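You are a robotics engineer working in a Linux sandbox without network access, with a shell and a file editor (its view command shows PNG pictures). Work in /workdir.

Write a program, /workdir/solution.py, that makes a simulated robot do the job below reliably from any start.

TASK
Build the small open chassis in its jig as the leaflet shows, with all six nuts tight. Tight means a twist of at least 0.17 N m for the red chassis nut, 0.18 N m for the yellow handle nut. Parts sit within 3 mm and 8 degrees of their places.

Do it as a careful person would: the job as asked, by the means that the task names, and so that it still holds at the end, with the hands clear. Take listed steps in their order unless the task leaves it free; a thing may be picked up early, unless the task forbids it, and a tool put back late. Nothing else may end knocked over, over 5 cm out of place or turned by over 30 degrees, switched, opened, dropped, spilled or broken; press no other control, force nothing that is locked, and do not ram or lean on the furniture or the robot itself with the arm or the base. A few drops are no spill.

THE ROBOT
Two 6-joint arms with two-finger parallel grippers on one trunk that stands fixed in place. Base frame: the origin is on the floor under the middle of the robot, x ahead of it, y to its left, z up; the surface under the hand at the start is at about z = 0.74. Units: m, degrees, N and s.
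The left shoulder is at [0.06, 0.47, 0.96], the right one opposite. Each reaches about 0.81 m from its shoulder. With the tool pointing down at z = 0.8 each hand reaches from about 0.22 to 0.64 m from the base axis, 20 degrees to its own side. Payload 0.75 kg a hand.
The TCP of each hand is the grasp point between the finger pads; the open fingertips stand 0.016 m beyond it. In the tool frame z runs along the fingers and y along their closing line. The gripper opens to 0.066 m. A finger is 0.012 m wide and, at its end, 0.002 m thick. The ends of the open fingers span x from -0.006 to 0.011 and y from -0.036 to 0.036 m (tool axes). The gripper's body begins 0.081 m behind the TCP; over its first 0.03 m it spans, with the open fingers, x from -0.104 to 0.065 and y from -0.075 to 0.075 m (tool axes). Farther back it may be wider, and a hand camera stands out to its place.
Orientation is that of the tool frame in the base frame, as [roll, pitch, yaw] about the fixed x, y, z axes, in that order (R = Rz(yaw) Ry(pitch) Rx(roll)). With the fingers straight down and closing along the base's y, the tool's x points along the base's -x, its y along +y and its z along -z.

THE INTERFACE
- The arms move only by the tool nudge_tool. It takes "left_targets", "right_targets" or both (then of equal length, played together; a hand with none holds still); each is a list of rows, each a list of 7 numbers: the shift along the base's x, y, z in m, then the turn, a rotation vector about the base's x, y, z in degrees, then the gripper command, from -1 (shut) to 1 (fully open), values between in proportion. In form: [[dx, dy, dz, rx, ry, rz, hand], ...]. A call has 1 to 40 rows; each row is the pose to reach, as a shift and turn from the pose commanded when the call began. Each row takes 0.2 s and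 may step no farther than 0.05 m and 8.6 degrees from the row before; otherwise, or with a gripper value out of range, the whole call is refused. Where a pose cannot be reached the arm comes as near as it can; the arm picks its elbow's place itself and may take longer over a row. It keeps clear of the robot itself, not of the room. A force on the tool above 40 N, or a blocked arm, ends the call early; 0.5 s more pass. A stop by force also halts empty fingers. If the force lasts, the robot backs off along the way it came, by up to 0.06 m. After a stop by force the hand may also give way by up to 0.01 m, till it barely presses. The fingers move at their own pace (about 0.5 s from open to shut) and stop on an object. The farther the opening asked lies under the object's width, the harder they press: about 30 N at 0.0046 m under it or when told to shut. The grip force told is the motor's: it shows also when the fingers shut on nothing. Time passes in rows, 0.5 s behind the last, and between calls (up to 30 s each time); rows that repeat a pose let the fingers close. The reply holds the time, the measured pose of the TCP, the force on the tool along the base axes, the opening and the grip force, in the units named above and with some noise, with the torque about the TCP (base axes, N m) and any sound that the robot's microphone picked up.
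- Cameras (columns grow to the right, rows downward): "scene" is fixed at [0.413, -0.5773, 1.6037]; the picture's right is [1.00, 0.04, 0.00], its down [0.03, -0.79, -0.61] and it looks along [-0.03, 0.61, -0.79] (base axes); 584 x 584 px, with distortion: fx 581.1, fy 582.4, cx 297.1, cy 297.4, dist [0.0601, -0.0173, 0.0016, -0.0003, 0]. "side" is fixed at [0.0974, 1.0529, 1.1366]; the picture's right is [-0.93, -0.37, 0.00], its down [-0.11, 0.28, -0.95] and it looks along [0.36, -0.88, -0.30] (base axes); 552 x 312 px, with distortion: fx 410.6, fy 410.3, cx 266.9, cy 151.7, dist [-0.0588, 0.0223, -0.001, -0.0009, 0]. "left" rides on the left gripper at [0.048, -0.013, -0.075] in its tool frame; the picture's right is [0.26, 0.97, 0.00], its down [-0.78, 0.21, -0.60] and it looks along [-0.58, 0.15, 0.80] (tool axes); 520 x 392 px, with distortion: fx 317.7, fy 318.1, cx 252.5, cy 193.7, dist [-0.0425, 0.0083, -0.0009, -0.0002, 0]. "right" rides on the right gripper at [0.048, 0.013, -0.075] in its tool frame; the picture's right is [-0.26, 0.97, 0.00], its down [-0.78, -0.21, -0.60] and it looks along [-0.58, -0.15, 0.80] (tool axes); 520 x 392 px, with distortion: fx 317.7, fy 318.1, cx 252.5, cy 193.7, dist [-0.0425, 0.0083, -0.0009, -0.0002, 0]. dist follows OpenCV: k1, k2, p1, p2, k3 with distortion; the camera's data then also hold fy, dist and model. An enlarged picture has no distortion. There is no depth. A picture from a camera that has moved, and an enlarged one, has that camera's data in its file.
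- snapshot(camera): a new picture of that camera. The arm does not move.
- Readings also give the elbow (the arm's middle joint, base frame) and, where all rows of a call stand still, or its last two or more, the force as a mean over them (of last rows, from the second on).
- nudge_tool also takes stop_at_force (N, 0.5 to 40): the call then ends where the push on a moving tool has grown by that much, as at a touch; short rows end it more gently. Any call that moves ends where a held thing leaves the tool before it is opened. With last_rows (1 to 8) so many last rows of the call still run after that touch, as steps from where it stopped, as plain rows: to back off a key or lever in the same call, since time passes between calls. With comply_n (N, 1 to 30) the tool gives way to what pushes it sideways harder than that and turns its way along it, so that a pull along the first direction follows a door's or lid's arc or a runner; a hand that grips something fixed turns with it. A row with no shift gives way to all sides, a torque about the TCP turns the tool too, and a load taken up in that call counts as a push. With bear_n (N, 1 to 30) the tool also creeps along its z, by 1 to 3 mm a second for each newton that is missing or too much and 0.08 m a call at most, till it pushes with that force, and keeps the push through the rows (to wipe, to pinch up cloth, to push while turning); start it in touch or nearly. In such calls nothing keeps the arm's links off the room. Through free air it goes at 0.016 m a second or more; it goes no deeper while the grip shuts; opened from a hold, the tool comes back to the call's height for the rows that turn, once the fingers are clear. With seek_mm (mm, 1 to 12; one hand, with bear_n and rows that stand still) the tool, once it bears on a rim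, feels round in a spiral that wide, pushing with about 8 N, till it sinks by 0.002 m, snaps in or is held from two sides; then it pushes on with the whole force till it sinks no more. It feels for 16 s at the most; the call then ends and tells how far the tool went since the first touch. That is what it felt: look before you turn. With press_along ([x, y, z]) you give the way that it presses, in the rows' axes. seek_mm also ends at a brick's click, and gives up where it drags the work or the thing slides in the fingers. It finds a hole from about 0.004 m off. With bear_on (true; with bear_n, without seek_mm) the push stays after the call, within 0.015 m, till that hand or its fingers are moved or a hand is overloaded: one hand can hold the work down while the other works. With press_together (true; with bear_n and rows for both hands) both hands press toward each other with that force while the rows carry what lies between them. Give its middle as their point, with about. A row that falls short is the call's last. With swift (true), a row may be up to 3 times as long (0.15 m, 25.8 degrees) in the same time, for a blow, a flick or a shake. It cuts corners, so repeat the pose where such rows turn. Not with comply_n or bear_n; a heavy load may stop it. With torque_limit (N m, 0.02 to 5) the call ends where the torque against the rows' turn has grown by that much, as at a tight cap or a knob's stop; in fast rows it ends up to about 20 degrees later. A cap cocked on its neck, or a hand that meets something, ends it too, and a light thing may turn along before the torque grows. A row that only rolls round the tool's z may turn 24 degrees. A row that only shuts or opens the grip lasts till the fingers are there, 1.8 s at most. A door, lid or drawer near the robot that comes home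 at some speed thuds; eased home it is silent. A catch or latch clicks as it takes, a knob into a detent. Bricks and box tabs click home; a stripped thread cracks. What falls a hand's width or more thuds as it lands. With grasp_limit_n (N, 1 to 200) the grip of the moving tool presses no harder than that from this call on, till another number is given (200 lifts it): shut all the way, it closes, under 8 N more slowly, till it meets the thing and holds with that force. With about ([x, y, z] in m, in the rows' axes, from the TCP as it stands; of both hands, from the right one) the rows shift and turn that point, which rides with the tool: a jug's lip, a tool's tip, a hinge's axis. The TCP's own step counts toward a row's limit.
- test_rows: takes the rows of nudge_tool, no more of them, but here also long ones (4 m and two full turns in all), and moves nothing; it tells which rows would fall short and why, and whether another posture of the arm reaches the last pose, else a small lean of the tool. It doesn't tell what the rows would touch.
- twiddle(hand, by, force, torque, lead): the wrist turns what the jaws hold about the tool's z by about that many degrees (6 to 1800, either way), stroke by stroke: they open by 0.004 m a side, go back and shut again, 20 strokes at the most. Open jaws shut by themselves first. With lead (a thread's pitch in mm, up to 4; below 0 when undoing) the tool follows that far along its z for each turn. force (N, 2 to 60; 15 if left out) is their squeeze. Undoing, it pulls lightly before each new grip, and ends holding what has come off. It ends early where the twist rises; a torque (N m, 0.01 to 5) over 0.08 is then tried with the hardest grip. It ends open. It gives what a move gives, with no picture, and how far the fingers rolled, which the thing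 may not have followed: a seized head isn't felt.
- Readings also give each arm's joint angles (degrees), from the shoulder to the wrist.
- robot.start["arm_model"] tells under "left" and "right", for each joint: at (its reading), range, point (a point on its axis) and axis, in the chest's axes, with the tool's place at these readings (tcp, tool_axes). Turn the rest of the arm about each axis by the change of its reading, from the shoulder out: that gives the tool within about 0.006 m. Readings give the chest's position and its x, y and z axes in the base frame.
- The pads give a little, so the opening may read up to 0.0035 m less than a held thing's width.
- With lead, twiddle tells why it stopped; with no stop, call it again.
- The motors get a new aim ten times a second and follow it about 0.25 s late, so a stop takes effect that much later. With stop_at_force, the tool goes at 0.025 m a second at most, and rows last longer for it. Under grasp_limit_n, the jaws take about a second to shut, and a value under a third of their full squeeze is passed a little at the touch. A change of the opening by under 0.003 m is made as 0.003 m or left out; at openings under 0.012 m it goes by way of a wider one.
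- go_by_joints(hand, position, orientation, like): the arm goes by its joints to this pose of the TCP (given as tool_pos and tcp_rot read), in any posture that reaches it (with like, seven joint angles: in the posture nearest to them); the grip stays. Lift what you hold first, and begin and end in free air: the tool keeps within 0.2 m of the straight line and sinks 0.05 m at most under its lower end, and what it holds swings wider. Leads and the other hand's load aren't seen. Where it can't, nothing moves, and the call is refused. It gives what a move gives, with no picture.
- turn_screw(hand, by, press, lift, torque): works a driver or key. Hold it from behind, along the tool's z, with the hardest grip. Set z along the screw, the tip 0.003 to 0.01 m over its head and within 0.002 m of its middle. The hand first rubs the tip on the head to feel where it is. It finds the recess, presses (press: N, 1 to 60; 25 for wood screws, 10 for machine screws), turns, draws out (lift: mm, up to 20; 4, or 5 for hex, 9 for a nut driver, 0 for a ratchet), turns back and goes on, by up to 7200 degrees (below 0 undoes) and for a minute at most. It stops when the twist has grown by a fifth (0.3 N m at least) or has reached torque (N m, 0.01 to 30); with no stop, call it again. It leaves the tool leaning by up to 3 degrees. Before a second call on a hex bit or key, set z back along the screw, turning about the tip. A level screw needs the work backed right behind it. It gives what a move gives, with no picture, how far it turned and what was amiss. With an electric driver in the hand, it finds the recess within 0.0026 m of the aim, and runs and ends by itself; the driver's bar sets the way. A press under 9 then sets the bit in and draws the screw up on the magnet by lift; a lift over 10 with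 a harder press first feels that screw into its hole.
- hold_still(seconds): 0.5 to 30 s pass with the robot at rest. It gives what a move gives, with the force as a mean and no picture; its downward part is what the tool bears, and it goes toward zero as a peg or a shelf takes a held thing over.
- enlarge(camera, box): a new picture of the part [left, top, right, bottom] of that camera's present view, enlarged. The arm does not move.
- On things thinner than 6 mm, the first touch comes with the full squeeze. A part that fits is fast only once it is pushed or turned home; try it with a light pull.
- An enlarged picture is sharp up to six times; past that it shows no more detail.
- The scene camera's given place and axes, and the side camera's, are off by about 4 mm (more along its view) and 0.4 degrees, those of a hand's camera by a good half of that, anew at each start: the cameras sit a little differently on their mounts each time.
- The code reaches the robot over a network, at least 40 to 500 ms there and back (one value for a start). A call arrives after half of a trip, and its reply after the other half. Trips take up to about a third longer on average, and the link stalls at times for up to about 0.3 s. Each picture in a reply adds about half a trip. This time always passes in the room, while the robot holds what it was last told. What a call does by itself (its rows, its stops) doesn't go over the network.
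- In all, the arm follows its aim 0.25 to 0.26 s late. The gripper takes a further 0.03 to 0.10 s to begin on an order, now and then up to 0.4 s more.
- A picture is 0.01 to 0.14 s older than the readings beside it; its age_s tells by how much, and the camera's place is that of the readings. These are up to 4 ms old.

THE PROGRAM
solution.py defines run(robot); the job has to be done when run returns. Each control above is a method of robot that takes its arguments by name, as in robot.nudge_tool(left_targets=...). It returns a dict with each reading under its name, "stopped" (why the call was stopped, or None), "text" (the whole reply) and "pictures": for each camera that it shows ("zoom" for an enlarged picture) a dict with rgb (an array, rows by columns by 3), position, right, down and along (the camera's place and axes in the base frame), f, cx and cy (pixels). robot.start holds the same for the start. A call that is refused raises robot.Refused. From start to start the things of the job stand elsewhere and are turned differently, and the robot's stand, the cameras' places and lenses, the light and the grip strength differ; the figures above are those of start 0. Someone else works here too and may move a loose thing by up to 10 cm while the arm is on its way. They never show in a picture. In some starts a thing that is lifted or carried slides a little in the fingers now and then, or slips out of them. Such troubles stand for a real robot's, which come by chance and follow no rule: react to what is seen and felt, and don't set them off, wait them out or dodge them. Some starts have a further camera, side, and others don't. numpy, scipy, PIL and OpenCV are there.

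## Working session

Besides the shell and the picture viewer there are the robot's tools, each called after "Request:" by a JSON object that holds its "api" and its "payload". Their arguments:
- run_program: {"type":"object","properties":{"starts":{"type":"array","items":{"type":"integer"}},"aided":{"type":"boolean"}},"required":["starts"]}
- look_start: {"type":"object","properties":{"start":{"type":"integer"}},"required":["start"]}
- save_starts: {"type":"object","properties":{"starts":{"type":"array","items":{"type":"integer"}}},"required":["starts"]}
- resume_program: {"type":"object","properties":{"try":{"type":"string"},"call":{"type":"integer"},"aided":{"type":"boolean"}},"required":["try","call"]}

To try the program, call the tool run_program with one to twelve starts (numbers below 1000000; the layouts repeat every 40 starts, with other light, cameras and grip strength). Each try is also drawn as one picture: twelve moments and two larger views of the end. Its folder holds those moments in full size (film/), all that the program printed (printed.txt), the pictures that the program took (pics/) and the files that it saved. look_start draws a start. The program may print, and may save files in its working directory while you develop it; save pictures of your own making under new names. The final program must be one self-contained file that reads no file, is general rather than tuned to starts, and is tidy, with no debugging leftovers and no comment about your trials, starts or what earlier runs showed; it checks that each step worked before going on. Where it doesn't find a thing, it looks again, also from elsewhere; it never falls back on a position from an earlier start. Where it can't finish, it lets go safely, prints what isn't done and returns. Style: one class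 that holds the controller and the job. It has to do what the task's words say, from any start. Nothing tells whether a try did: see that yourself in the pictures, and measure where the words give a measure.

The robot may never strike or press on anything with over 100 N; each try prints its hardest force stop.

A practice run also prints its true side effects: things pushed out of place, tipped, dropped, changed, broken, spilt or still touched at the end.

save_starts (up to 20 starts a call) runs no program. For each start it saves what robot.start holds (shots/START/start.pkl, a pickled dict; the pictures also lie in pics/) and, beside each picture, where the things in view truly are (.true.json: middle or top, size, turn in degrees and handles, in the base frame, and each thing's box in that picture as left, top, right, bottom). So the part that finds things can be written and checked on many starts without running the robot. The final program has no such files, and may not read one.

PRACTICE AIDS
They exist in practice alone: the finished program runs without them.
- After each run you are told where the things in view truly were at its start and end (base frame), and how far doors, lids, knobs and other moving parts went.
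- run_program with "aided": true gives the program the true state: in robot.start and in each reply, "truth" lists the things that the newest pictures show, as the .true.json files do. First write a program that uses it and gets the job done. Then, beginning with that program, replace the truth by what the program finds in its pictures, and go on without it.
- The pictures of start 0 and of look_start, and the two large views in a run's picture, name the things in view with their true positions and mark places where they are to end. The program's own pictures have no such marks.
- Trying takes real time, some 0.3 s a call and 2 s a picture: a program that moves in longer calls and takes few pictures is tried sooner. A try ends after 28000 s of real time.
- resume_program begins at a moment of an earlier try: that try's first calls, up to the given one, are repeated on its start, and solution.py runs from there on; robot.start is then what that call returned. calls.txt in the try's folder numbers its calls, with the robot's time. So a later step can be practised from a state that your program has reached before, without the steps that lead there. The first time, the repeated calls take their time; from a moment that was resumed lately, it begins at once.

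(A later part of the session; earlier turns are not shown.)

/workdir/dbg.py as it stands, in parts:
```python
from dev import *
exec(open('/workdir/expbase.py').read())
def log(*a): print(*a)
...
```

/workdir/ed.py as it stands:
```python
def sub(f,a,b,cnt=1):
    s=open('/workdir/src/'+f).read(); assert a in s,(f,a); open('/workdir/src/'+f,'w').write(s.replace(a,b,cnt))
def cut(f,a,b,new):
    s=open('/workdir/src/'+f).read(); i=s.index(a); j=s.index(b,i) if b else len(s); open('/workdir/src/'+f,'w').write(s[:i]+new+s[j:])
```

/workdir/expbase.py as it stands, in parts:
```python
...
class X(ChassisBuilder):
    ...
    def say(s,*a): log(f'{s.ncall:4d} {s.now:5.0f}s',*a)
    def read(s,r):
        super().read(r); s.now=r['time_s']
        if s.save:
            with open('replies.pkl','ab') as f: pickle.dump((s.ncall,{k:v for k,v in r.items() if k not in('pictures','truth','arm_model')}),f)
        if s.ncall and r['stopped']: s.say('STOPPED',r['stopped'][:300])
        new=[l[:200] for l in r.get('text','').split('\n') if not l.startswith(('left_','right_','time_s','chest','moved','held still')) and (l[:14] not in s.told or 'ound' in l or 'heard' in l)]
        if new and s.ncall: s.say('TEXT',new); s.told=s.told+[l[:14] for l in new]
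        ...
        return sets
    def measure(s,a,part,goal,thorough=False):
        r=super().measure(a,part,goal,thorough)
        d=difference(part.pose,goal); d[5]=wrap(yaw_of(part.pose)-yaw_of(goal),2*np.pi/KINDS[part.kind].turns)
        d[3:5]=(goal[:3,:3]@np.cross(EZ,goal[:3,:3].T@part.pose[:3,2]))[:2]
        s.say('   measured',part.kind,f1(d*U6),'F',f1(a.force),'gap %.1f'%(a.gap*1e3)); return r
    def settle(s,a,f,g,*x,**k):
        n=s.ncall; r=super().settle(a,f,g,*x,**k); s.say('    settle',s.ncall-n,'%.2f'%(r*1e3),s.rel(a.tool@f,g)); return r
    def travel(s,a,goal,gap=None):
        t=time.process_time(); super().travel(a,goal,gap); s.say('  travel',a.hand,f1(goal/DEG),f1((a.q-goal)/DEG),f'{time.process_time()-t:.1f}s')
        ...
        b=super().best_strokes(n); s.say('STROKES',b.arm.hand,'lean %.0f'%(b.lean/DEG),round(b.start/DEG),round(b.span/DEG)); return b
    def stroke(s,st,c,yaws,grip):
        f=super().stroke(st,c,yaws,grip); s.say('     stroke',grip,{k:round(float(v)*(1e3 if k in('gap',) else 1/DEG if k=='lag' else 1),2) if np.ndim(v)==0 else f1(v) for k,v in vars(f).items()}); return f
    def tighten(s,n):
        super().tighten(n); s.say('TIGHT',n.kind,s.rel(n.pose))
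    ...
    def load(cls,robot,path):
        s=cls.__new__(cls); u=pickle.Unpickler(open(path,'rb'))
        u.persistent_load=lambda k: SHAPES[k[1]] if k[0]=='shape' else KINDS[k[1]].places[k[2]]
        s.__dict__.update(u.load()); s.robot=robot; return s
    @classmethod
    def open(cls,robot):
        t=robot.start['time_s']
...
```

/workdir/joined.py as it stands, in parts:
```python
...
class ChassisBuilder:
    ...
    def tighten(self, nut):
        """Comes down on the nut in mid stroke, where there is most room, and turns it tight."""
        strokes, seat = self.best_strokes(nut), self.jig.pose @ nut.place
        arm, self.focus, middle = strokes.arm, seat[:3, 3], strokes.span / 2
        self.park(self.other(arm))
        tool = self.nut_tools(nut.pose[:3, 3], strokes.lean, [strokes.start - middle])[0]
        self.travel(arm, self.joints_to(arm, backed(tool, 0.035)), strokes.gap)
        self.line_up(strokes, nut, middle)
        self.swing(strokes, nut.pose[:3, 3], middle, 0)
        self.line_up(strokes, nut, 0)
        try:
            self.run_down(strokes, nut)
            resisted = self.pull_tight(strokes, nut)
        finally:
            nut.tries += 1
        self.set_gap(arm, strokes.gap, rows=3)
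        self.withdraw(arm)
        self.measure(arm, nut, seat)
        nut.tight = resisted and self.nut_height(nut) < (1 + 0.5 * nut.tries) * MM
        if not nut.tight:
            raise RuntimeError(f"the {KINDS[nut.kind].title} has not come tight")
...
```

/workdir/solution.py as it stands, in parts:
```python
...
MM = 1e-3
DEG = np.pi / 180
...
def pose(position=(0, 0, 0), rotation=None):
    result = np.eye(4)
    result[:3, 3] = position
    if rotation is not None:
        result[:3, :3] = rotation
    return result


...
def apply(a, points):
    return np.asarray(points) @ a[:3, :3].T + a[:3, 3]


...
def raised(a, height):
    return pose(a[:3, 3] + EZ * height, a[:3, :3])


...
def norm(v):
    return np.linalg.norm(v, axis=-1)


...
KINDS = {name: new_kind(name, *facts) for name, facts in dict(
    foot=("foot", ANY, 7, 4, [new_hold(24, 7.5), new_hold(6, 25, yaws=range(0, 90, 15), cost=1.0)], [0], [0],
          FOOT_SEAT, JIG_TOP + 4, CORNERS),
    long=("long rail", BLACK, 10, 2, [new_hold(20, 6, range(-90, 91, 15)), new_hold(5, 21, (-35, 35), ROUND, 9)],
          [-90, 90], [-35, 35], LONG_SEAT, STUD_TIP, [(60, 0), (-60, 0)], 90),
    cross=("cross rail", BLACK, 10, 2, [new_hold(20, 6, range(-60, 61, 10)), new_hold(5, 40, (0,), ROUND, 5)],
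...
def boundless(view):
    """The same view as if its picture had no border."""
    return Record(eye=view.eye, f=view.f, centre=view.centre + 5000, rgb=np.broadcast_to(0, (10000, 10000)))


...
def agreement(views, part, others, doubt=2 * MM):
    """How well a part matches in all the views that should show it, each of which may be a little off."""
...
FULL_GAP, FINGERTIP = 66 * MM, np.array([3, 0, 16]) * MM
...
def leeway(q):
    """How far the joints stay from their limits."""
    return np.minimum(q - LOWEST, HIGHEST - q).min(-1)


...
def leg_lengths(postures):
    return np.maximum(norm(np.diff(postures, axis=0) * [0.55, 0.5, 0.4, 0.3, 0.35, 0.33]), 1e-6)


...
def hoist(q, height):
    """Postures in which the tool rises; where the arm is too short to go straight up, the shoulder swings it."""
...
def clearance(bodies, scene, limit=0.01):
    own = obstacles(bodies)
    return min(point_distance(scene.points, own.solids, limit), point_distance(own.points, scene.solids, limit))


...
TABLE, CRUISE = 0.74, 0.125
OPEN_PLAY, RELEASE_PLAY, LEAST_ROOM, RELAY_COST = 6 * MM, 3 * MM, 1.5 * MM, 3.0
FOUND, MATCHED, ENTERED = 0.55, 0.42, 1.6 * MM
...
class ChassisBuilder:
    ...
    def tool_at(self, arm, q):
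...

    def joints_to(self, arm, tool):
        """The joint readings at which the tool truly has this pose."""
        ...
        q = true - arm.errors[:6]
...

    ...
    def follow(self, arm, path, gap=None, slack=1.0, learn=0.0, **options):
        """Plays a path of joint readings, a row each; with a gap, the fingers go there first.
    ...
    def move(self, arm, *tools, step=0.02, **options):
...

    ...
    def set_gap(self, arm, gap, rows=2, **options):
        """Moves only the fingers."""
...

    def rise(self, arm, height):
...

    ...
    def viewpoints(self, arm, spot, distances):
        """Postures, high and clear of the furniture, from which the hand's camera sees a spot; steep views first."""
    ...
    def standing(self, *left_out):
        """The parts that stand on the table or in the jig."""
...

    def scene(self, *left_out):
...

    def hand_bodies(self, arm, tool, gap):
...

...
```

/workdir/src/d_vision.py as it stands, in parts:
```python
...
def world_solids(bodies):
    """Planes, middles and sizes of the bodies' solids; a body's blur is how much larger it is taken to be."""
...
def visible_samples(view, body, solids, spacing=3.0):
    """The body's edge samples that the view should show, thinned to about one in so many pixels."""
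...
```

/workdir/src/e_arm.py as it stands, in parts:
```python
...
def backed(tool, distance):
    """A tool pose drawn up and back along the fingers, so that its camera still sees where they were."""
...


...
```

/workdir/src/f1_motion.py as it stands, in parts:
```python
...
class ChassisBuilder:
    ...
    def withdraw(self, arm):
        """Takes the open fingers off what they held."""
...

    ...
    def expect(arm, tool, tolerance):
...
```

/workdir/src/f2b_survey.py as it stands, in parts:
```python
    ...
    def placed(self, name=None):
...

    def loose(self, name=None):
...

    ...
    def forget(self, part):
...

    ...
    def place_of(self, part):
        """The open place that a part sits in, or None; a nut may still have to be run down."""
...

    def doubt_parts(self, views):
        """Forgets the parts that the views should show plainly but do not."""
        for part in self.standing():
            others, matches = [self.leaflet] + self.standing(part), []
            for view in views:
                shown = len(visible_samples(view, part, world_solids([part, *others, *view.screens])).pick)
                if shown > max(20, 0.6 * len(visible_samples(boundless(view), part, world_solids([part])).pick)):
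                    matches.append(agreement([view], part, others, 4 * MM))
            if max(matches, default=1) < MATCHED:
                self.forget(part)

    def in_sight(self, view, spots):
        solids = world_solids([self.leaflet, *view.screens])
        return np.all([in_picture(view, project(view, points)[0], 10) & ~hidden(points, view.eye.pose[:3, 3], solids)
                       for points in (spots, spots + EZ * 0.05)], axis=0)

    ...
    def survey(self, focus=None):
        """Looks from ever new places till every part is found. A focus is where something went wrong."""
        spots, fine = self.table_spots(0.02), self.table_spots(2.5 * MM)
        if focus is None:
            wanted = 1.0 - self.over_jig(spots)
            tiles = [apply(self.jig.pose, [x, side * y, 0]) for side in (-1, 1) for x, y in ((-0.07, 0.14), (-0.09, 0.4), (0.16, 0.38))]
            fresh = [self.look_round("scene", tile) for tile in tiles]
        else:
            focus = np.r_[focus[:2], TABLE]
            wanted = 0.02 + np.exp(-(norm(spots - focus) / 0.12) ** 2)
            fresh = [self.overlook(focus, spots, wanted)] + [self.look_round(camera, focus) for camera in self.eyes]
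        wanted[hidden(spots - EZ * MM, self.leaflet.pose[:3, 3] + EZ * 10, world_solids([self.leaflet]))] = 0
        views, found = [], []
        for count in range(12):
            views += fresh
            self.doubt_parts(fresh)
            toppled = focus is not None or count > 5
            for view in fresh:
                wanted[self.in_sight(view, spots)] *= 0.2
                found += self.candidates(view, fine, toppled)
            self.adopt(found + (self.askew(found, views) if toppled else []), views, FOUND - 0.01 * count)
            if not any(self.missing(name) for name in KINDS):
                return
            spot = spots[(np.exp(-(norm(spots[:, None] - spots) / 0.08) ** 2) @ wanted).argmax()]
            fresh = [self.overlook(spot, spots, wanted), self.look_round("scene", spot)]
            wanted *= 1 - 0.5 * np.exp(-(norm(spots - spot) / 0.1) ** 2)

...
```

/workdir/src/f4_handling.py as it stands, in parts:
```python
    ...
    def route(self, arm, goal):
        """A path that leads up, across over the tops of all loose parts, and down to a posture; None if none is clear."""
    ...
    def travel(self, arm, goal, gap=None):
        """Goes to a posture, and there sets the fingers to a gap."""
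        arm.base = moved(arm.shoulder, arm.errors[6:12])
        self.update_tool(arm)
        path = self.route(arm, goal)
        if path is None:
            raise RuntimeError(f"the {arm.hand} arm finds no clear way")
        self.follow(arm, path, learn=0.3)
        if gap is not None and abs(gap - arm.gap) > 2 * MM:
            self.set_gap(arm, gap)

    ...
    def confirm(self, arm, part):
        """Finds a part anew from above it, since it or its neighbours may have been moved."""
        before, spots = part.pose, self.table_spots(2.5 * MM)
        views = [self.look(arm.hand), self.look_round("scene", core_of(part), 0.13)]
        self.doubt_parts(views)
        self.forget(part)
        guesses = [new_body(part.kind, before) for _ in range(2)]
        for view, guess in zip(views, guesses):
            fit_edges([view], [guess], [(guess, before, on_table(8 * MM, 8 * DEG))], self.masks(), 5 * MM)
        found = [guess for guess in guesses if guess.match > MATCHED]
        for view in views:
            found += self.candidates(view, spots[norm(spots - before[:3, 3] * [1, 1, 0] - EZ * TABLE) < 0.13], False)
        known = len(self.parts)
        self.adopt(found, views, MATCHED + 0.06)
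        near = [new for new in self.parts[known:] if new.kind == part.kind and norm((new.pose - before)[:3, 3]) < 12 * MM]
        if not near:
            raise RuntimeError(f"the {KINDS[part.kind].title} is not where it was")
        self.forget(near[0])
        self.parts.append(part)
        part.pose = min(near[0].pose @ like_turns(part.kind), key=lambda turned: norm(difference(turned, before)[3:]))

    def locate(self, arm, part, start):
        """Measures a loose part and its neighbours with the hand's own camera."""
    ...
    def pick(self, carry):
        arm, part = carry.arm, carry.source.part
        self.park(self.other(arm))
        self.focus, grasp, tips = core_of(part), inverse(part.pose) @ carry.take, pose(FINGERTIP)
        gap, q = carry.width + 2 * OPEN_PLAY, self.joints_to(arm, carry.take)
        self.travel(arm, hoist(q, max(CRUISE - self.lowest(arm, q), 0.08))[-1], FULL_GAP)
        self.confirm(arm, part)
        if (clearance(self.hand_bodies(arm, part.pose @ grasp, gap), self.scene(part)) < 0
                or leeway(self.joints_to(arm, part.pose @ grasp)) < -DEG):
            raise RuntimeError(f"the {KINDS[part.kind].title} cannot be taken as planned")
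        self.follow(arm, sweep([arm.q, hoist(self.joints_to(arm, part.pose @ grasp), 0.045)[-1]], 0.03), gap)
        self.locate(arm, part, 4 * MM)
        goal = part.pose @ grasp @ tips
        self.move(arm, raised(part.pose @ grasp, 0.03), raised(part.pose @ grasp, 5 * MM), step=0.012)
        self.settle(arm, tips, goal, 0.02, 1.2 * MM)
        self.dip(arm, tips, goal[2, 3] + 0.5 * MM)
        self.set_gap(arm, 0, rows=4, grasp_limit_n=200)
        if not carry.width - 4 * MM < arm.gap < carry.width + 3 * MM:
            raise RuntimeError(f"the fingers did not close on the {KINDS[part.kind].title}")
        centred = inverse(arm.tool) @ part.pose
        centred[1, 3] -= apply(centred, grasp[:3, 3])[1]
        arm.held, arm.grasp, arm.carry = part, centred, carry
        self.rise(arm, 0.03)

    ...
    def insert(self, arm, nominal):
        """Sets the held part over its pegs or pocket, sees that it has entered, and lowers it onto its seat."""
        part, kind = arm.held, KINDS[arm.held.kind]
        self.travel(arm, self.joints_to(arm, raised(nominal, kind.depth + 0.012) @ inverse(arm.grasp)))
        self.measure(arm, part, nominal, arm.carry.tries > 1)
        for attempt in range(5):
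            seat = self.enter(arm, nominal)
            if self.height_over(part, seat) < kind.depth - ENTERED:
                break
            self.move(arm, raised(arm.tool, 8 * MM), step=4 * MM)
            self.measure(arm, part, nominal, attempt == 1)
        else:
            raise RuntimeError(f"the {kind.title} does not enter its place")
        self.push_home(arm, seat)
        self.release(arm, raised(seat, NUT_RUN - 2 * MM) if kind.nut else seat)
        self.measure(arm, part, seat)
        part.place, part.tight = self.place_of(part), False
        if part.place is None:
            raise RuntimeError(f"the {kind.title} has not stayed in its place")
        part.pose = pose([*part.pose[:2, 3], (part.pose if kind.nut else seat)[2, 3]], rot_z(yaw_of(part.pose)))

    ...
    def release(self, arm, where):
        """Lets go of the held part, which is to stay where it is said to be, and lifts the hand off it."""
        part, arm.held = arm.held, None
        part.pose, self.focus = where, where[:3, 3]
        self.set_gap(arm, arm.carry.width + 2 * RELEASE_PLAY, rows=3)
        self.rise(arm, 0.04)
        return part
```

```bash
cd /workdir && cat src/c_parts.py src/d_vision2.py; cat devtools.py; cat lg.sh sk.py e10.py
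```

```text
# ---------------------------------------------------------------- the kit (mm; a part's origin is under its middle)

JIG_TOP, FOOT_TOP, STUD_TOP, RAIL, POST_TOP, UPRIGHT, COLLAR = 7.4, 14.3, 67.0, 20.0, 102.8, 60.0, 4.0


def draw_jig():
    shape = new_shape()
    add_rounded_block(shape, 90, 125, 0, JIG_TOP, 8, 1, WOOD)
    for x, y in itertools.product((-60, 60), (-90, 90)):
        add_prism(shape, rectangle(x - 16.4, x + 16.4, y - 16.4, y + 16.4), JIG_TOP, JIG_TOP + 5, solid=False,
                  rim=(0.5, 0.7), uprights=0.5)
        add_solid(shape, rectangle(x - 16.4, x + 16.4, y - 16.4, y + 16.4), 0, JIG_TOP + 4.4)
    for y in (-114, 114):
        add_mark(shape, ring(0, y, 4.5, 24), JIG_TOP + 0.5, paint=ANY)
    return finish(shape)


def draw_foot():
    shape = new_shape()
    add_rounded_block(shape, 12, 12, 2.8, FOOT_TOP, 2, 1.3, ANY, foot=1.0)
    add_rounded_block(shape, 12, 12, 0, 2.8, 2, 0.01, BLACK)
    add_stud(shape, 0, 2.97, FOOT_TOP, STUD_TOP, 0.9)
    return finish(shape)


def draw_rail(half):
    shape = new_shape()
    add_prism(shape, rectangle(20 - half, half - 20, -10, 10), 0, RAIL, BLACK, skip=(1, 3), rim=(0.3, 0.7))
    for k in (-1, 1):
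        add_prism(shape, rectangle(*sorted((k * (half - 20), k * half)), -10, 10), 0, RAIL, rim=(0.5, 1))
        add_hole(shape, k * (half - 10), 3.3, 0, RAIL)
    return shape


def draw_long_rail():
    shape = draw_rail(100)
    for x in (-35, 35):
        add_stud(shape, x, 2.35, RAIL, 29.7, 0.8)
    return finish(shape)


def draw_cross_rail():
    shape = draw_rail(70)
    add_stud(shape, 0, 2.4, RAIL, POST_TOP, 0.8)
    for k in (-1, 1):
        add_prism(shape, rectangle(*sorted((k * 10.3, k * 13)), -9.4, 9.4), RAIL, 26.5, rim=(0.3, 0.3), uprights=0.3)
    return finish(shape)


def draw_upright():
    shape = new_shape()
    turns = [rot_z(k * 90 * DEG) for k in range(4)]
    quarter = np.array([[10, -9], [10, -3.5], [2.8, -1], [2.8, 1], [10, 3.5], [10, 9]])
    add_prism(shape, np.vstack([quarter @ turn[:2, :2].T for turn in turns]), 0, UPRIGHT, solid=False, rim=(0.3, 1.5),
              uprights=0.3)
    for turn in turns:
        add_solid(shape, [[1, 2.8], [2.8, 1], [10, 3.5], [10, 9], [9, 10], [3.5, 10]], 0, UPRIGHT, pose(rotation=turn))
    add_solid(shape, rectangle(-4, 4, -4, 4), 0, UPRIGHT)
    bore = np.array([[2.87, -1.43], [2.87, 1.43]])
    add_mark(shape, np.vstack([bore @ turn[:2, :2].T for turn in turns]), UPRIGHT, weight=1.5)
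    return finish(shape)


def draw_carrier():
    shape = new_shape()
    add_prism(shape, rectangle(-70, 70, -9, 9), 0, 9, BLUE, rim=(0.7, 1))
    for k in (-1, 1):
        add_hole(shape, k * 60, 3.1, 0, 9)
        add_prism(shape, ring(k * 38, 0, 3.5, 6), 9, 16, rim=(0.5, 0.5), uprights=0.5)
    return finish(shape)


def draw_handle():
    shape = new_shape()
    for k in (-1, 1):
        add_prism(shape, rectangle(*sorted((k * 79, k * 101)), -10, 10), 0, 10, ORANGE, skip=(2 + k,), rim=(0.7, 1))
        add_hole(shape, k * 90, 3.45, 0, 10)
        add_prism(shape, rectangle(*sorted((k * 64, k * 79)), -8, 8), 0, 10, ORANGE, skip=(1, 3), rim=(0.7, 0.7))
        slope = pose([k * 48.3, 0, 17.6], rot_y(k * np.arctan2(25.2, 31.9)))
        add_prism(shape, rectangle(-20.3, 20.3, -8, 8), -5, 5, ORANGE, slope, skip=(1, 3), rim=(0.1, 0.1))
    add_prism(shape, rectangle(-32.4, 32.4, -8, 8), 25.2, 35.2, ORANGE, skip=(1, 3), rim=(0.3, 0.3))
    return finish(shape)


def draw_nut(radius, height, paint):
    shape = new_shape()
    add_prism(shape, ring(0, 0, radius, 48), COLLAR, height, paint, solid=False, rim=(0.7, 1), uprights=0)
    add_flanks(shape, 0, radius + 0.3, COLLAR, height, paint, 0.5)
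    add_flanks(shape, 0, 5, 0, COLLAR, paint, 0.3)
    add_hole(shape, 0, 3.3, 0, height)
    return finish(shape)


def draw_leaflet():
    shape = new_shape()
    add_prism(shape, rectangle(0, 302, -212, 212), -3, 0, frame=pose(rotation=rot_y(-60 * DEG)), rim=(0, 1), uprights=0)
    add_solid(shape, [[2, 0], [190, 0], [153, 260]], -212, 212, pose(rotation=rot_x(90 * DEG)))
    return finish(shape, 8 * MM)


def draw_bench():
    """The table and the wall behind it, round the jig that is screwed to it."""
    shape = new_shape()
    add_solid(shape, rectangle(-232, 312, -1200, 1200), -100, 0)
    add_solid(shape, rectangle(305, 500, -1200, 1200), -100, 1000)
    return finish(shape, 1.0)


def draw_stand():
    """The plate that carries the arms, in the base frame."""
    shape = new_shape()
    add_solid(shape, rectangle(-200, 172, -620, 620), 600, 842)
    return finish(shape, 1.0)


SHAPES = dict(leaflet=draw_leaflet(), bench=draw_bench(), stand=draw_stand(),
              jig=draw_jig(), foot=draw_foot(), long=draw_long_rail(), cross=draw_cross_rail(), upright=draw_upright(),
              carrier=draw_carrier(), handle=draw_handle(), red=draw_nut(11.6, 15, RED), yellow=draw_nut(14.5, 15.8, YELLOW))


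def new_body(kind, where):
    return Record(kind=kind, shape=SHAPES[kind], pose=where, place=None, tight=False, tries=0)


def new_hold(width, tip, spots=(0,), yaws=(0,), cost=0.0):
    """A way to hold a part: over a width, with the fingertips at the height tip, at one of the spots along it."""
    return Record(width=width * MM, tip=tip * MM, spots=np.array(spots) * MM, yaws=np.array(yaws) * DEG, cost=cost)


def new_kind(name, title, paint, core, turns, holds, holes, pegs, seat, meet, places, yaw=0, rolls=(90,)):
    """core: the height of a point amid its paint. turns: in how many ways it looks the same. Its holes meet what
    they go over at the height meet and end at seat; its pegs take later parts; its places are in the jig's frame.
    Its rests are the ways it can lie, upright first and then rolled about its length."""
    rests = []
    for roll in (0, *rolls):
        turned = pose(rotation=rot_x(roll * DEG))
        turned[:3, 3] = -apply(turned, EZ * core * MM) * [1, 1, 0] - EZ * apply(turned, SHAPES[name].cloud)[:, 2].min()
        rests.append(Record(pose=turned, turns=1 if roll % 180 else turns))
    return Record(title=title, paint=paint, core=EZ * core * MM, turns=turns, holds=holds, rests=rests, nut=turns > 4,
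                  lever=max(holes[-1], 15 * (turns == 4)) * MM,
                  holes=np.outer(holes, EX) * MM, pegs=np.outer(pegs, EX) * MM, depth=(meet - seat) * MM,
                  places=[pose(np.array([x, y, seat]) * MM, rot_z(yaw * DEG)) for x, y in places])


CORNERS = [(60, 90), (60, -90), (-60, 90), (-60, -90)]
ENDS = [(0, 90), (0, -90)]
ROUND = range(0, 180, 15)
FOOT_SEAT = 8.25
LONG_SEAT = FOOT_SEAT + FOOT_TOP
CROSS_SEAT, STUD_TIP, POST_TIP = LONG_SEAT + RAIL, FOOT_SEAT + STUD_TOP, LONG_SEAT + RAIL + POST_TOP
FRAME_TOP = CROSS_SEAT + RAIL
HANDLE_SEAT = FRAME_TOP + UPRIGHT
SHELVES = [("foot", LONG_SEAT), ("long", CROSS_SEAT), ("cross", FRAME_TOP), ("carrier", CROSS_SEAT + 9), ("red", FRAME_TOP + 15)]
KINDS = {name: new_kind(name, *facts) for name, facts in dict(
    foot=("foot", ANY, 7, 4, [new_hold(24, 7.5), new_hold(6, 25, yaws=range(0, 90, 15), cost=1.0)], [0], [0],
          FOOT_SEAT, JIG_TOP + 4, CORNERS),
    long=("long rail", BLACK, 10, 2, [new_hold(20, 6, range(-90, 91, 15)), new_hold(5, 21, (-35, 35), ROUND, 9)],
          [-90, 90], [-35, 35], LONG_SEAT, STUD_TIP, [(60, 0), (-60, 0)], 90),
    cross=("cross rail", BLACK, 10, 2, [new_hold(20, 6, range(-60, 61, 10)), new_hold(5, 40, (0,), ROUND, 5)],
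           [-60, 60], [0], CROSS_SEAT, STUD_TIP, ENDS),
    red=("red nut", RED, 9, 24, [new_hold(24, 6)], [0], [], FRAME_TOP, STUD_TIP, CORNERS, 0, (90, 30, 180)),
    carrier=("board carrier", BLUE, 4.5, 2, [new_hold(18, 2.5, range(-60, 61, 10)), new_hold(6.5, 9.5, (-38, 38), ROUND, 4)],
             [-60, 60], [], CROSS_SEAT, LONG_SEAT + 29.7, [(0, 35), (0, -35)], 0, (90, 130, 180)),
    upright=("upright", ANY, 30, 4, [new_hold(20, 44)], [0], [], FRAME_TOP, POST_TIP, ENDS),
    handle=("handle", ORANGE, 30, 2, [new_hold(16, 24, range(-24, 25, 8))], [-90, 90], [],
            HANDLE_SEAT, POST_TIP, [(0, 0)], 90, (90, 180)),
    yellow=("yellow nut", YELLOW, 9, 24, [new_hold(30, 6)], [0], [], HANDLE_SEAT + 10, POST_TIP, ENDS, 0, (90, 23, 180))).items()}


def like_turns(name):
    """The turns about its upright axis that leave a part looking the same."""
    return np.array([pose(rotation=rot_z(2 * np.pi * k / KINDS[name].turns)) for k in range(KINDS[name].turns)])


def core_of(part):
    return apply(part.pose, KINDS[part.kind].core)


# ---------------------------------------------------------------- searching for parts

def search_maps(view, scale):
    """Sharp and blunt maps of the view's edges in eight directions, maps of its paints, and hints where to search."""
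    def widened(image, size):
        size = 2 * max(1, int(round(size * scale))) + 1
        return cv2.dilate(image.astype(np.float32), cv2.getStructuringElement(cv2.MORPH_ELLIPSE, (size, size)))
    slopes = cv2.Sobel(view.smooth, -1, 1, 0), cv2.Sobel(view.smooth, -1, 0, 1)
    edges = np.array([edge_strength(view.smooth, slopes, k * np.pi / 8) for k in range(8)])
    paints = np.array([paint_match(paint, view.smooth) for paint in range(8)], np.float32)
    hints = [widened(paint, 3 * MM) > 0.5 for paint in paints]
    busy = cv2.GaussianBlur(edges.max(0), (0, 0), 8 * MM * scale)
    hints[ANY] = busy > 0.07 + np.percentile(busy, 15)
    return Record(sharp=np.array([cv2.GaussianBlur(e, (0, 0), 0.4 * MM * scale) for e in edges]), paints=paints, hints=hints,
                  blunt=np.array([cv2.GaussianBlur(widened(e, MM), (0, 0), 0.7 * MM * scale) for e in edges]))


def boundless(view):
    """The same view as if its picture had no border."""
    return Record(eye=view.eye, f=view.f, centre=view.centre + 5000, rgb=np.broadcast_to(0, (10000, 10000)))


def template_scores(view, edges, paints, body, shifts):
    """How well the body's edges and paints fit maps of the view, for each shift of it."""
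    scale = view.f * MM / norm(view.eye.pose[:3, 3] - body.pose[:3, 3])
    samples = visible_samples(boundless(view), body, world_solids([body]), scale * len(body.shape.point) / 200)
    height, width = view.rgb.shape[:2]
    local = apply(inverse(view.eye.pose) @ body.pose, samples.local).T.astype(np.float32)
    x, y, z = local[:, None] + (shifts @ view.eye.pose[:3, :3]).T.astype(np.float32)[..., None]
    u, v = (a / z * np.float32(view.f) + np.float32(centre + 0.5) for a, centre in zip((x, y), view.centre))
    inside = (u > 8) & (u < width - 8) & (v > 8) & (v < height - 8)
    index = np.where(inside, v.astype(np.int32) * width + u.astype(np.int32), 8 * width + 8)
    sector = np.round(np.arctan2(samples.normal[:, 1], samples.normal[:, 0]) / np.pi * 8).astype(int) % 8
    inward = np.round(-samples.normal * min(2.5 * scale, 7)).astype(int) @ [1, width]
    paint = paints.take(index + (samples.paint * height * width + inward))
    fits = edges.take(index + sector * height * width) * (0.1 + 0.9 * paint) * inside
    return fits @ samples.weight / (samples.weight.sum() + 2)


def level_grid(xs, ys):
    x, y = np.meshgrid(xs, ys)
    return np.c_[x.ravel(), y.ravel(), np.zeros(x.size)]


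def yaw_step(part):
    """The turn about its core that moves a part's far end by a millimetre."""
    return MM / norm((apply(part.pose, part.shape.cloud) - core_of(part))[:, :2]).max()


def snap(view, maps, part, span, swing):
    """Shifts a part by up to span and turns it till its end has moved by up to swing, to where it fits the view best."""
    steps, centre, options = np.arange(-span, span + MM / 2, MM), pose(core_of(part)), []
    shifts = level_grid(steps, steps)
    for yaw in np.arange(-swing, swing + MM / 2, 1.5 * MM) / MM * yaw_step(part):
        turned = centre @ pose(rotation=rot_z(yaw)) @ inverse(centre) @ part.pose
        scores = template_scores(view, maps.sharp, maps.paints, new_body(part.kind, turned), shifts)
        options.append((scores.max(), pose(shifts[scores.argmax()]) @ turned))
    part.pose = max(options, key=lambda option: option[0])[1]


def search(view, maps, name, rest, spots, solids, count):
    """The likeliest poses of a part that lies in a resting pose with its core over one of the spots."""
    cores = spots + apply(rest.pose, KINDS[name].core)
    pixels = project(view, cores)[0]
    keep = np.nonzero(in_picture(view, pixels, 4))[0]
    keep = keep[maps.hints[KINDS[name].paint][tuple(pixels[keep, ::-1].astype(int).T)]]
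    spots = spots[keep[~hidden(cores[keep], view.eye.pose[:3, 3], solids)]]
    yaws = np.arange(0, 2 * np.pi / rest.turns, 3.5 * yaw_step(new_body(name, rest.pose)))
    scores, tiles = np.zeros((len(spots), len(yaws))), np.floor(spots[:, :2] / 0.11) @ [1, 100]
    for tile in np.unique(tiles):
        middle = spots[tiles == tile].mean(0)
        for k, yaw in enumerate(yaws):
            body = new_body(name, pose(middle, rot_z(yaw)) @ rest.pose)
            scores[tiles == tile, k] = template_scores(view, maps.blunt, maps.paints, body, spots[tiles == tile] - middle)
    found, best = [], scores.max(1)
    while len(found) < count and best.max(initial=0) > 0.33:
        k = best.argmax()
        found.append(new_body(name, pose(spots[k], rot_z(yaws[scores[k].argmax()])) @ rest.pose))
        snap(view, maps, found[-1], 12 * MM, 10.5 * MM)
        best[norm(spots - spots[k]) < 0.018] = 0
    return found


def agreement(views, part, others, doubt=2 * MM):
    """How well a part matches in all the views that should show it, each of which may be a little off."""
    seen, weight = 0.0, 10.0
    for view in views:
        if in_picture(view, project(view, box_corners(part))[0]).any():
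            twin = new_body(part.kind, part.pose)
            sets = fit_edges([view], [twin], [(twin, part.pose, on_table(doubt, 1.5 * DEG))], others, doubt)
            seen, weight = seen + twin.seen, weight + sum(samples.weight.sum() for samples in sets)
    return seen / weight


import pickle,glob,sys,time,json,os
sys.path.insert(0,'/workdir')
from util import tile, plot
np.set_printoptions(precision=2,suppress=True,linewidth=200)
U6=np.array([1e3]*3+[1/DEG]*3)
def undist(p):
    if p.get('dist') is None: return p
    K=np.array([[p['f'],0,p['cx']],[0,p['fy'],p['cy']],[0,0,1]]); K2=K.copy(); K2[1,1]=p['f']
    q=dict(p); q['rgb']=cv2.undistort(p['rgb'],K,np.array(p['dist']),None,K2); q['dist']=None; return q
def overlay(view,sets,k=1):
    im=cv2.resize(view.rgb,None,fx=k,fy=k,interpolation=cv2.INTER_CUBIC)
    for s in sets:
        if s.view is not view: continue
        px=(project(view,apply(s.body.pose,s.local))[0]+0.5)*k-0.5
        for p,t in zip(px,getattr(s,'trust',np.ones(len(px)))):
            cv2.circle(im,(int(round(p[0]*16)),int(round(p[1]*16))),10,(0,255,0) if t>0.4 else (255,0,255),-1,cv2.LINE_AA,4)
    return im
NAMES={'chassis foot':'foot','long black rail':'long','black cross rail':'cross','silver upright':'upright','blue board carrier':'carrier','orange carrying handle':'handle','red chassis nut':'red','yellow handle nut':'yellow'}
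def true_bodies(things):
    return [new_body(NAMES[t['name']],pose([*t['centre'][:2],0.74],rot_z(t['yaw']*DEG))) for t in things if t['name'] in NAMES]
_logf=[None]
def log(*a):
    if _logf[0] is None: _logf[0]=open('log.txt','w')
    print(*a,file=_logf[0],flush=True)
#!/bin/bash
# lg.sh run from to : compact log
awk -v a=${2:-0} -v b=${3:-99999} '$1>=a && $1<=b' runs/$1/log.txt | grep -v "DUMP\|travel\|  fit[0-9]\|TEXT.*allow a turn" | sed 's/  */ /g' | cut -c1-${4:-150}
import sys,re,ast
d=sys.argv[1]; a,b=int(sys.argv[2]),int(sys.argv[3]); run=[]
def flush():
    global run
    if run: print('   strokes',run[0][0],' '.join(f"{r[1]['gap']:.1f}/{r[1]['lag']:.1f}/{float(r[1]['torque'].strip('[]').split()[2]):.1f}" for r in run)); run=[]
for l in open(f'runs/{d}/log.txt'):
    w=l.split()
    if not w or not w[0].isdigit() or not a<=int(w[0])<=b: continue
    if w[2]=='stroke':
        if run and run[0][0]!=w[3]: flush()
        run.append((w[3],ast.literal_eval(l[l.index('{'):]))); continue
    if re.search(r'DUMP|travel|  fit\d|allow a turn|settle',l) or (len(w)>3 and w[2].startswith(('carrier[','handle[','red[','yellow[','long[','upright[','cross[','foot['))): continue
    flush(); print(' '.join(w)[:int(sys.argv[4]) if len(sys.argv)>4 else 110])
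flush()
def run(robot): go(robot,MAXSET=6)
```

```bash
cd /workdir && cat > /tmp/e.py <<'EOF'
from ed import *
F='f4_handling.py'
sub(F,"""        self.follow(arm, path, learn=0.3)
        if gap""","""        self.follow(arm, path, learn=0.3)
        self.expect(arm, self.tool_at(arm, goal), 0.012)
        if gap""")
sub(F,"""rows=3)
        self.rise(arm, 0.04)
        return part""","""rows=3)
        self.withdraw(arm)
        return part""")
cut(F,"        gap, q = carry.width + 2 * OPEN_PLAY, self.joints_to(arm, carry.take)","        self.settle(arm, tips, goal, 0.02","""        gap, q = carry.width + 2 * OPEN_PLAY, self.joints_to(arm, carry.take)
        postures = sorted(self.viewpoints(arm, self.focus, (0.22, 0.27, 0.33)), key=lambda other: leg_lengths([q, other])[0])
        self.travel(arm, next((other for other in postures[:6] if self.route(arm, other)), hoist(q, CRUISE)[-1]), FULL_GAP)
        self.confirm(arm, part)
        if (clearance(self.hand_bodies(arm, part.pose @ grasp, gap), self.scene(part)) < 0
                or leeway(self.joints_to(arm, part.pose @ grasp)) < -DEG):
            raise RuntimeError(f"the {KINDS[part.kind].title} cannot be taken as planned")
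        self.set_gap(arm, gap)
        self.travel(arm, self.joints_to(arm, backed(part.pose @ grasp, 0.048)))
        self.locate(arm, part, 4 * MM)
        goal = part.pose @ grasp @ tips
        self.move(arm, backed(part.pose @ grasp, 0.033), raised(part.pose @ grasp, 5 * MM), step=0.012)
        self.expect(arm, raised(part.pose @ grasp, 5 * MM), 6 * MM)
""")
sub(F,"        self.doubt_parts(views)\n","        self.doubt_parts(self.loose(), views)\n")
sub(F,"part.place, part.tight = self.place_of(part), False","part.place, part.tight, part.tries = self.place_of(part), False, 0")
F='f2b_survey.py'
cut(F,"    def doubt_parts(self, views):","    def in_sight",'''    def covered(self, part):
        """Whether a later part is built on over this one, which then cannot have left its place."""
        def spots(body):
            return apply(body.pose, np.vstack([KINDS[body.kind].holes, KINDS[body.kind].pegs]))[:, :2]
        return part.place is not None and any(norm(spots(part)[:, None] - spots(other)).min() < 5 * MM
                                              for other in self.placed() if other.place[2, 3] > part.place[2, 3])

    def doubt_parts(self, parts, views):
        """Forgets those of the parts that the views should show plainly but do not."""
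        for part in parts:
            others, matches = [self.leaflet] + self.standing(part), []
            for view in views:
                shown = len(visible_samples(view, part, world_solids([part, *others, *view.screens])).pick)
                if (view.f * MM / norm(view.eye.pose[:3, 3] - part.pose[:3, 3]) > 0.7
                        and shown > max(20, 0.6 * len(visible_samples(boundless(view), part, world_solids([part])).pick))):
                    matches.append(agreement([view], part, others, 4 * MM))
            if max(matches, default=1) < (MATCHED if part.place is None else 0.3):
                self.forget(part)

''')
sub(F,"            self.doubt_parts(fresh)\n","            self.doubt_parts([part for part in self.standing() if not self.covered(part)], fresh)\n")
s=open('expbase.py').read()
i=s.index("    def stroke(s,st"); j=s.index("    def tighten(s,n)")
s=s[:i]+'''    felt=[]
    def flush(s):
        if s.felt: s.say('     felt',' '.join(s.felt)); s.felt=[]
    def swing(s,st,c,a,b,gap=None,**k):
        t=super().swing(st,c,a,b,gap,**k)
        if b>a: s.felt=s.felt+['%.1f/%.0f'%(st.arm.gap*1e3,t*100)]
        elif k.get('grasp_limit_n') is None and b<a and len(s.felt)>3 and s.pulling: s.flush()
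        return t
    pulling=False
    def pull_tight(s,st,n):
        s.flush(); s.pulling=True
        try: r=super().pull_tight(st,n)
        finally: s.pulling=False; s.flush()
        s.say('   PULLED',r); return r
'''+s[j:]
s=s.replace("    def measure(s,a,part,goal,thorough=False):\n","    def measure(s,a,part,goal,thorough=False):\n        s.flush()\n")
s=s.replace("        s.__dict__.update(u.load()); s.robot=robot; return s","        s.__dict__.update(u.load()); s.robot=robot\n        for p in s.parts: p.tries=getattr(p,'tries',0)\n        return s")
open('expbase.py','w').write(s)
EOF
PYTHONPATH=. python3 /tmp/e.py && python3 build.py devtools.py expbase.py e10.py && python3 -m pyflakes solution.py 2>/dev/null | head; cat src/d_vision.py | sed -n 1,255p
```

```text
# ---------------------------------------------------------------- looking at edges
# A view is a picture with a pinhole lens; its eye holds the camera's pose (x right, y down, z ahead),
# and its screens are the parts of the robot as they stood when it was taken.

def project(view, points):
    local = apply(inverse(view.eye.pose), points)
    depth = np.maximum(local[..., 2], 1e-3)
    return local[..., :2] / depth[..., None] * view.f + view.centre, depth


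def in_picture(view, pixels, border=0):
    size = np.array(view.rgb.shape[1::-1])
    return ((pixels >= border) & (pixels <= size - 1 - border)).all(-1)


def world_solids(bodies):
    """Planes, middles and sizes of the bodies' solids; a body's blur is how much larger it is taken to be."""
    planes, middles, reaches = [], [], []
    for body in bodies:
        normals = body.shape.planes[..., :3] @ body.pose[:3, :3].T
        grow = getattr(body, "blur", -0.3 * MM)
        planes.append(np.dstack([normals, body.shape.planes[..., 3] + normals @ body.pose[:3, 3] + grow]))
        middles.append(apply(body.pose, body.shape.middles))
        reaches.append(body.shape.reaches + 2 * max(grow, 0))
    return np.vstack(planes), np.vstack(middles), np.concatenate(reaches)


def hidden(points, origin, solids):
    """Which points a solid hides from the origin; one that holds the origin hides nothing."""
    planes, middles, reaches = solids
    rays = points - origin
    length = norm(rays)
    ahead = unit(rays) @ (middles - origin).T
    near = (norm(middles - origin) ** 2 - ahead ** 2 < reaches ** 2) & (ahead > -reaches)
    ray, solid = np.nonzero(near & (ahead - reaches < length[:, None]))
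    rate = np.einsum("nkj,nj->nk", planes[solid, :, :3], rays[ray])
    rate[np.abs(rate) < 1e-12] = 1e-12
    share = (planes[..., 3] - planes[..., :3] @ origin)[solid] / rate
    enter = np.where(rate < 0, share, 0).max(1)
    leave = np.where(rate > 0, share, 1).min(1)
    result = np.zeros(len(points), bool)
    result[ray[(enter > 0) & (enter < np.minimum(leave, 1))]] = True
    return result


def outline_points(shape, origin, pick):
    """Where the picked edge samples show from an origin in the shape's frame, and to which side their paint lies."""
    point, tangent, face1, face2 = shape.point[pick], shape.tangent[pick], shape.face1[pick], shape.face2[pick]
    radius, side = shape.radius[pick], shape.side[pick]
    sight = unit(origin - point)
    facing1, facing2 = (sight * face1).sum(1), (sight * face2).sum(1)
    across = unit(np.cross(tangent, sight))
    mark = (face1 * face2).sum(1) > 0.9999
    middle = unit(face1 + face2)
    outward = across * np.where(side != 0, side, np.where(mark, 1, np.sign((across * middle).sum(1))))[:, None]
    crease = (np.minimum(facing1, facing2) > 0) & ~mark
    shown = (np.maximum(facing1, facing2) > np.where(mark, 0.15, 0.03)) | (side != 0)
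    point = point + radius[:, None] * np.where(crease[:, None], middle, outward)
    weight = shape.weight[pick] * np.where(crease & (radius > 0.5 * MM), 0.15, 1.0)
    weight = weight * np.where(crease & (shape.paint[pick] == BLACK), 0.2, 1.0)
    return point, outward, shown, crease, weight


def visible_samples(view, body, solids, spacing=3.0):
    """The body's edge samples that the view should show, thinned to about one in so many pixels."""
    shape, origin = body.shape, view.eye.pose[:3, 3]
    scale = view.f * MM / max(norm(origin - body.pose[:3, 3]), 0.05)
    share = min(1.0, scale / spacing)
    pick = np.nonzero((np.arange(len(shape.point)) * 0.618034) % 1 < share)[0]
    local, outward, shown, crease, weight = outline_points(shape, apply(inverse(body.pose), origin), pick)
    world = apply(body.pose, local)
    pixels, depth = project(view, world)
    keep = np.nonzero(shown & (depth > 0.02) & in_picture(view, pixels, 4))[0]
    if solids is not None and len(keep):
        keep = keep[~hidden(world[keep], origin, solids)]
    ahead = project(view, world[keep] + 0.1 * MM * shape.tangent[pick[keep]] @ body.pose[:3, :3].T)[0]
    aside = project(view, world[keep] + 0.1 * MM * outward[keep] @ body.pose[:3, :3].T)[0]
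    run = unit(ahead - pixels[keep])
    normal = np.c_[run[:, 1], -run[:, 0]]
    normal *= np.where(((aside - pixels[keep]) * normal).sum(1) < 0, -1, 1)[:, None]
    return Record(view=view, body=body, pick=pick[keep], local=local[keep], pixels=pixels[keep], normal=normal,
                  paint=shape.paint[pick[keep]], crease=crease[keep], weight=weight[keep], scale=view.f / depth[keep])


def paint_match(paint, rgb):
    """How well colours (0 to 255, last axis) fit a paint, from 0 to 1."""
    r, g, b = np.moveaxis(rgb + 8.0, -1, 0)
    if paint == RED:
        value = np.minimum(r / g - 1.5, (b / g - 0.68) * 4)
    elif paint == YELLOW:
        value = np.minimum(g / b - 1.55, (g / r - 0.62) * 5)
    elif paint == BLUE:
        value = b / r - 1.45
    elif paint == ORANGE:
        value = np.minimum(np.minimum(r / g - 1.3, g / b - 1.05), (0.7 - g / r) * 5) * 1.5
    elif paint == WOOD:
        value = np.minimum((r / b - 1.1) * 3, np.minimum((g / r - 0.72) * 5, 2.2 - r / b))
    elif paint == BLACK:
        value = (75 - np.maximum(np.maximum(r, g), b)) / 60
    else:
        return np.ones(rgb.shape[:-1], np.float32)
    return np.clip(value / 0.35, 0, 1)


def find_steps(samples, reach, count=4):
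    """Searches across each sample for steps in colour; adds their offsets (pixels) and their merits."""
    half = int(np.ceil(reach)) + 3
    offsets = np.arange(-half, half + 1)
    spots = (samples.pixels[:, None] + offsets[:, None] * samples.normal[:, None]).astype(np.float32)
    run = samples.normal[:, None, ::-1].astype(np.float32) * np.float32([1.2, -1.2])
    colour = sum(cv2.remap(samples.view.smooth, spots + k * run, None, cv2.INTER_LINEAR, borderMode=cv2.BORDER_REPLICATE)
                 for k in (-1, 0, 1)) / 3
    slope = norm(colour[:, 2:] - colour[:, :-2])
    before, middle, after = slope[:, 1:-3], slope[:, 2:-2], slope[:, 3:-1]
    inner, outer = colour[:, 1:-5], colour[:, 5:-1]
    contrast = np.maximum(middle - samples.view.grain, 0) / (25 + colour[:, 3:-3].mean(-1))
    merit = contrast ** 2 / (contrast ** 2 + 0.1 ** 2) * (middle >= before) * (middle > after)
    for paint in np.unique(samples.paint[samples.paint != ANY]):
        rows = samples.paint == paint
        inside, outside = inner[rows], outer[rows]
        if paint == DARKER:
            fit = inside.sum(-1) < outside.sum(-1)
        else:
            beyond = paint_match(paint, outside)
            if paint == BLACK:
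                beyond = inside.sum(-1) > outside.sum(-1)
            fit = paint_match(paint, inside) * np.where(samples.crease[rows, None], beyond, 1 - 0.7 * beyond)
        merit[rows] *= 0.03 + 0.97 * fit
    place = offsets[3:-3] + np.clip(0.5 * (after - before) / np.maximum(2 * middle - before - after, 1e-6), -0.5, 0.5)
    best = np.argsort(-merit, axis=1)[:, :count]
    samples.offset = np.take_along_axis(place, best, 1)
    samples.merit = np.take_along_axis(merit, best, 1)


def match_steps(samples, spread):
    """Soft match of samples to their steps: misfit (pixels), trust in it, and the samples' world points."""
    world = apply(samples.body.pose, samples.local)
    slid = ((project(samples.view, world)[0] - samples.pixels) * samples.normal).sum(1)
    gaps = samples.offset - slid[:, None]
    odds = samples.merit * np.exp(-0.5 * (gaps / spread[:, None]) ** 2)
    total = odds.sum(1)
    return (odds * gaps).sum(1) / (total + 1e-12), total / (total + 0.2), world


def fit_edges(views, bodies, priors, others=(), start=3 * MM, spacing=3.0):
    """Moves bodies and eyes till the bodies' edges lie on those in the views.

    priors: (thing, expected pose, its covariance) for each body or eye that may move; others only hide things.
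    Leaves on each of these its covariance, and on each body the share and number of samples that were found."""
    slot = {id(thing): 6 * k for k, (thing, _, _) in enumerate(priors)}
    width = start
    while True:
        last = width < 0.3 * MM
        screens = [world_solids([*bodies, *others, *view.screens]) for view in views]
        sets = [visible_samples(view, body, solids, spacing if width < 1.5 * MM else 2 * spacing)
                for view, solids in zip(views, screens) for body in bodies]
        sets = [s for s in sets if len(s.pick)]
        for samples in sets:
            find_steps(samples, np.clip(2.5 * width * samples.scale.mean(), 3, 70))
        for shrink in (1.0, 0.85, 0.7, 0.6, 0.5):
            matrix, vector = np.zeros((6 * len(priors),) * 2), np.zeros(6 * len(priors))
            for thing, expected, covariance in priors:
                span = slice(slot[id(thing)], slot[id(thing)] + 6)
                matrix[span, span] = np.linalg.inv(covariance)
                vector[span] = matrix[span, span] @ difference(expected, thing.pose)
            for samples in sets:
                spread = np.maximum(width * shrink * samples.scale, 0.8)
                samples.misfit, samples.trust, world = match_steps(samples, spread)
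                eye = samples.view.eye
                tilt = (samples.normal * (samples.pixels - samples.view.centre)).sum(1) / samples.view.f
                push = (np.c_[samples.normal, -tilt] * samples.scale[:, None]) @ eye.pose[:3, :3].T
                free = [(thing, sign) for thing, sign in ((samples.body, 1), (eye, -1)) if id(thing) in slot]
                if not free:
                    continue
                rows = np.hstack([sign * np.c_[push, np.cross(world - thing.pose[:3, 3], push)] for thing, sign in free])
                index = np.concatenate([slot[id(thing)] + np.arange(6) for thing, _ in free])
                weight = samples.weight * samples.trust / (spread ** 2 + (0.25 * MM * samples.scale) ** 2)
                matrix[np.ix_(index, index)] += rows.T @ (rows * weight[:, None])
                vector[index] += rows.T @ (weight * samples.misfit)
            step = np.linalg.solve(matrix, vector)
            for thing, _, _ in priors:
                thing.pose = moved(thing.pose, step[slot[id(thing)]:slot[id(thing)] + 6])
        if last:
            break
        width *= 0.5
    covariance = np.linalg.inv(matrix)
    for thing, _, _ in priors:
        span = slice(slot[id(thing)], slot[id(thing)] + 6)
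        thing.covariance = covariance[span, span]
    for thing in [*bodies, *(v.eye for v in views)]:
        own = [s for s in sets if thing is s.body or thing is s.view.eye]
        thing.seen = sum((s.weight * s.trust).sum() for s in own)
        thing.match = thing.seen / (sum(s.weight.sum() for s in own) + 5)
    return sets


def make_view(picture, eye, screens):
    rgb = np.ascontiguousarray(picture["rgb"][..., :3])
    smooth = cv2.GaussianBlur(rgb.astype(np.float32), (0, 0), 0.7)
    grain = 1.2 * np.median(norm(smooth[::4, 2::2] - smooth[::4, :-2:2]))
    return Record(rgb=rgb, smooth=smooth, grain=grain, eye=eye, screens=screens, f=picture["f"],
                  centre=np.array([picture["cx"], picture["cy"]]))


def camera_pose(picture):
    axes = np.array([picture["right"], picture["down"], picture["along"]], float).T
    return pose(picture["position"], Rotation.from_matrix(axes).as_matrix())


def aim_roughly(view, body, span):
    """Turns the view's eye by the picture shift, up to span at the body, that lays most of its edges on edges."""
    samples = visible_samples(view, body, None, 4)
    if len(samples.pick) < 10:
        return
    reach = int(span * samples.scale.mean())
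    slopes = cv2.Sobel(view.smooth, -1, 1, 0), cv2.Sobel(view.smooth, -1, 0, 1)
    sector = np.round(np.arctan2(samples.normal[:, 1], samples.normal[:, 0]) / np.pi * 8).astype(int) % 8
    votes = np.zeros((2 * reach + 1,) * 2, np.float32)
    for k in range(8):
        edges = np.pad(cv2.GaussianBlur(edge_strength(view.smooth, slopes, k * np.pi / 8), (0, 0), 2.0), reach)
        for (u, v), weight in zip(samples.pixels[sector == k].round().astype(int), samples.weight[sector == k]):
            votes += weight * edges[v:v + 2 * reach + 1, u:u + 2 * reach + 1]
    down, right = (np.array(np.unravel_index(votes.argmax(), votes.shape)) - reach) / view.f
    view.eye.pose = moved(view.eye.pose, np.r_[0, 0, 0, view.eye.pose[:3, :3] @ [down, -right, 0]])


def edge_strength(image, slopes, angle):
    """From 0 to 1, how clearly the image steps along the given direction."""
    c, s = np.float32(np.cos(angle)), np.float32(np.sin(angle))
    along, across = norm(slopes[0] * c + slopes[1] * s), norm(slopes[1] * c - slopes[0] * s)
    contrast = np.maximum(along - across, 0) / (25 + image.mean(-1))
    return contrast / (contrast + 0.5)


def plan_view(view, height, xs, ys):
    """The view laid flat on a level plane; rows run along xs, columns along ys. Also tells which cells it holds."""
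    points = np.stack(np.broadcast_arrays(xs[:, None], ys[None], height), -1)
    pixels, depth = project(view, points)
    image = cv2.remap(view.smooth, pixels.astype(np.float32), None, cv2.INTER_LINEAR, borderMode=cv2.BORDER_REPLICATE)
    return image, in_picture(view, pixels) & (depth > 0.02)


def box_corners(body):
    return apply(body.pose, list(itertools.product(*zip(body.shape.low, body.shape.high))))


def on_table(shift, turn, height=1e-5, tilt=1e-5):
    """The covariance of a pose that is free mainly in the table's plane."""
    return np.diag([shift, shift, height, tilt, tilt, turn]) ** 2


def in_space(shift, turn):
    return on_table(shift, turn, shift, turn)
```

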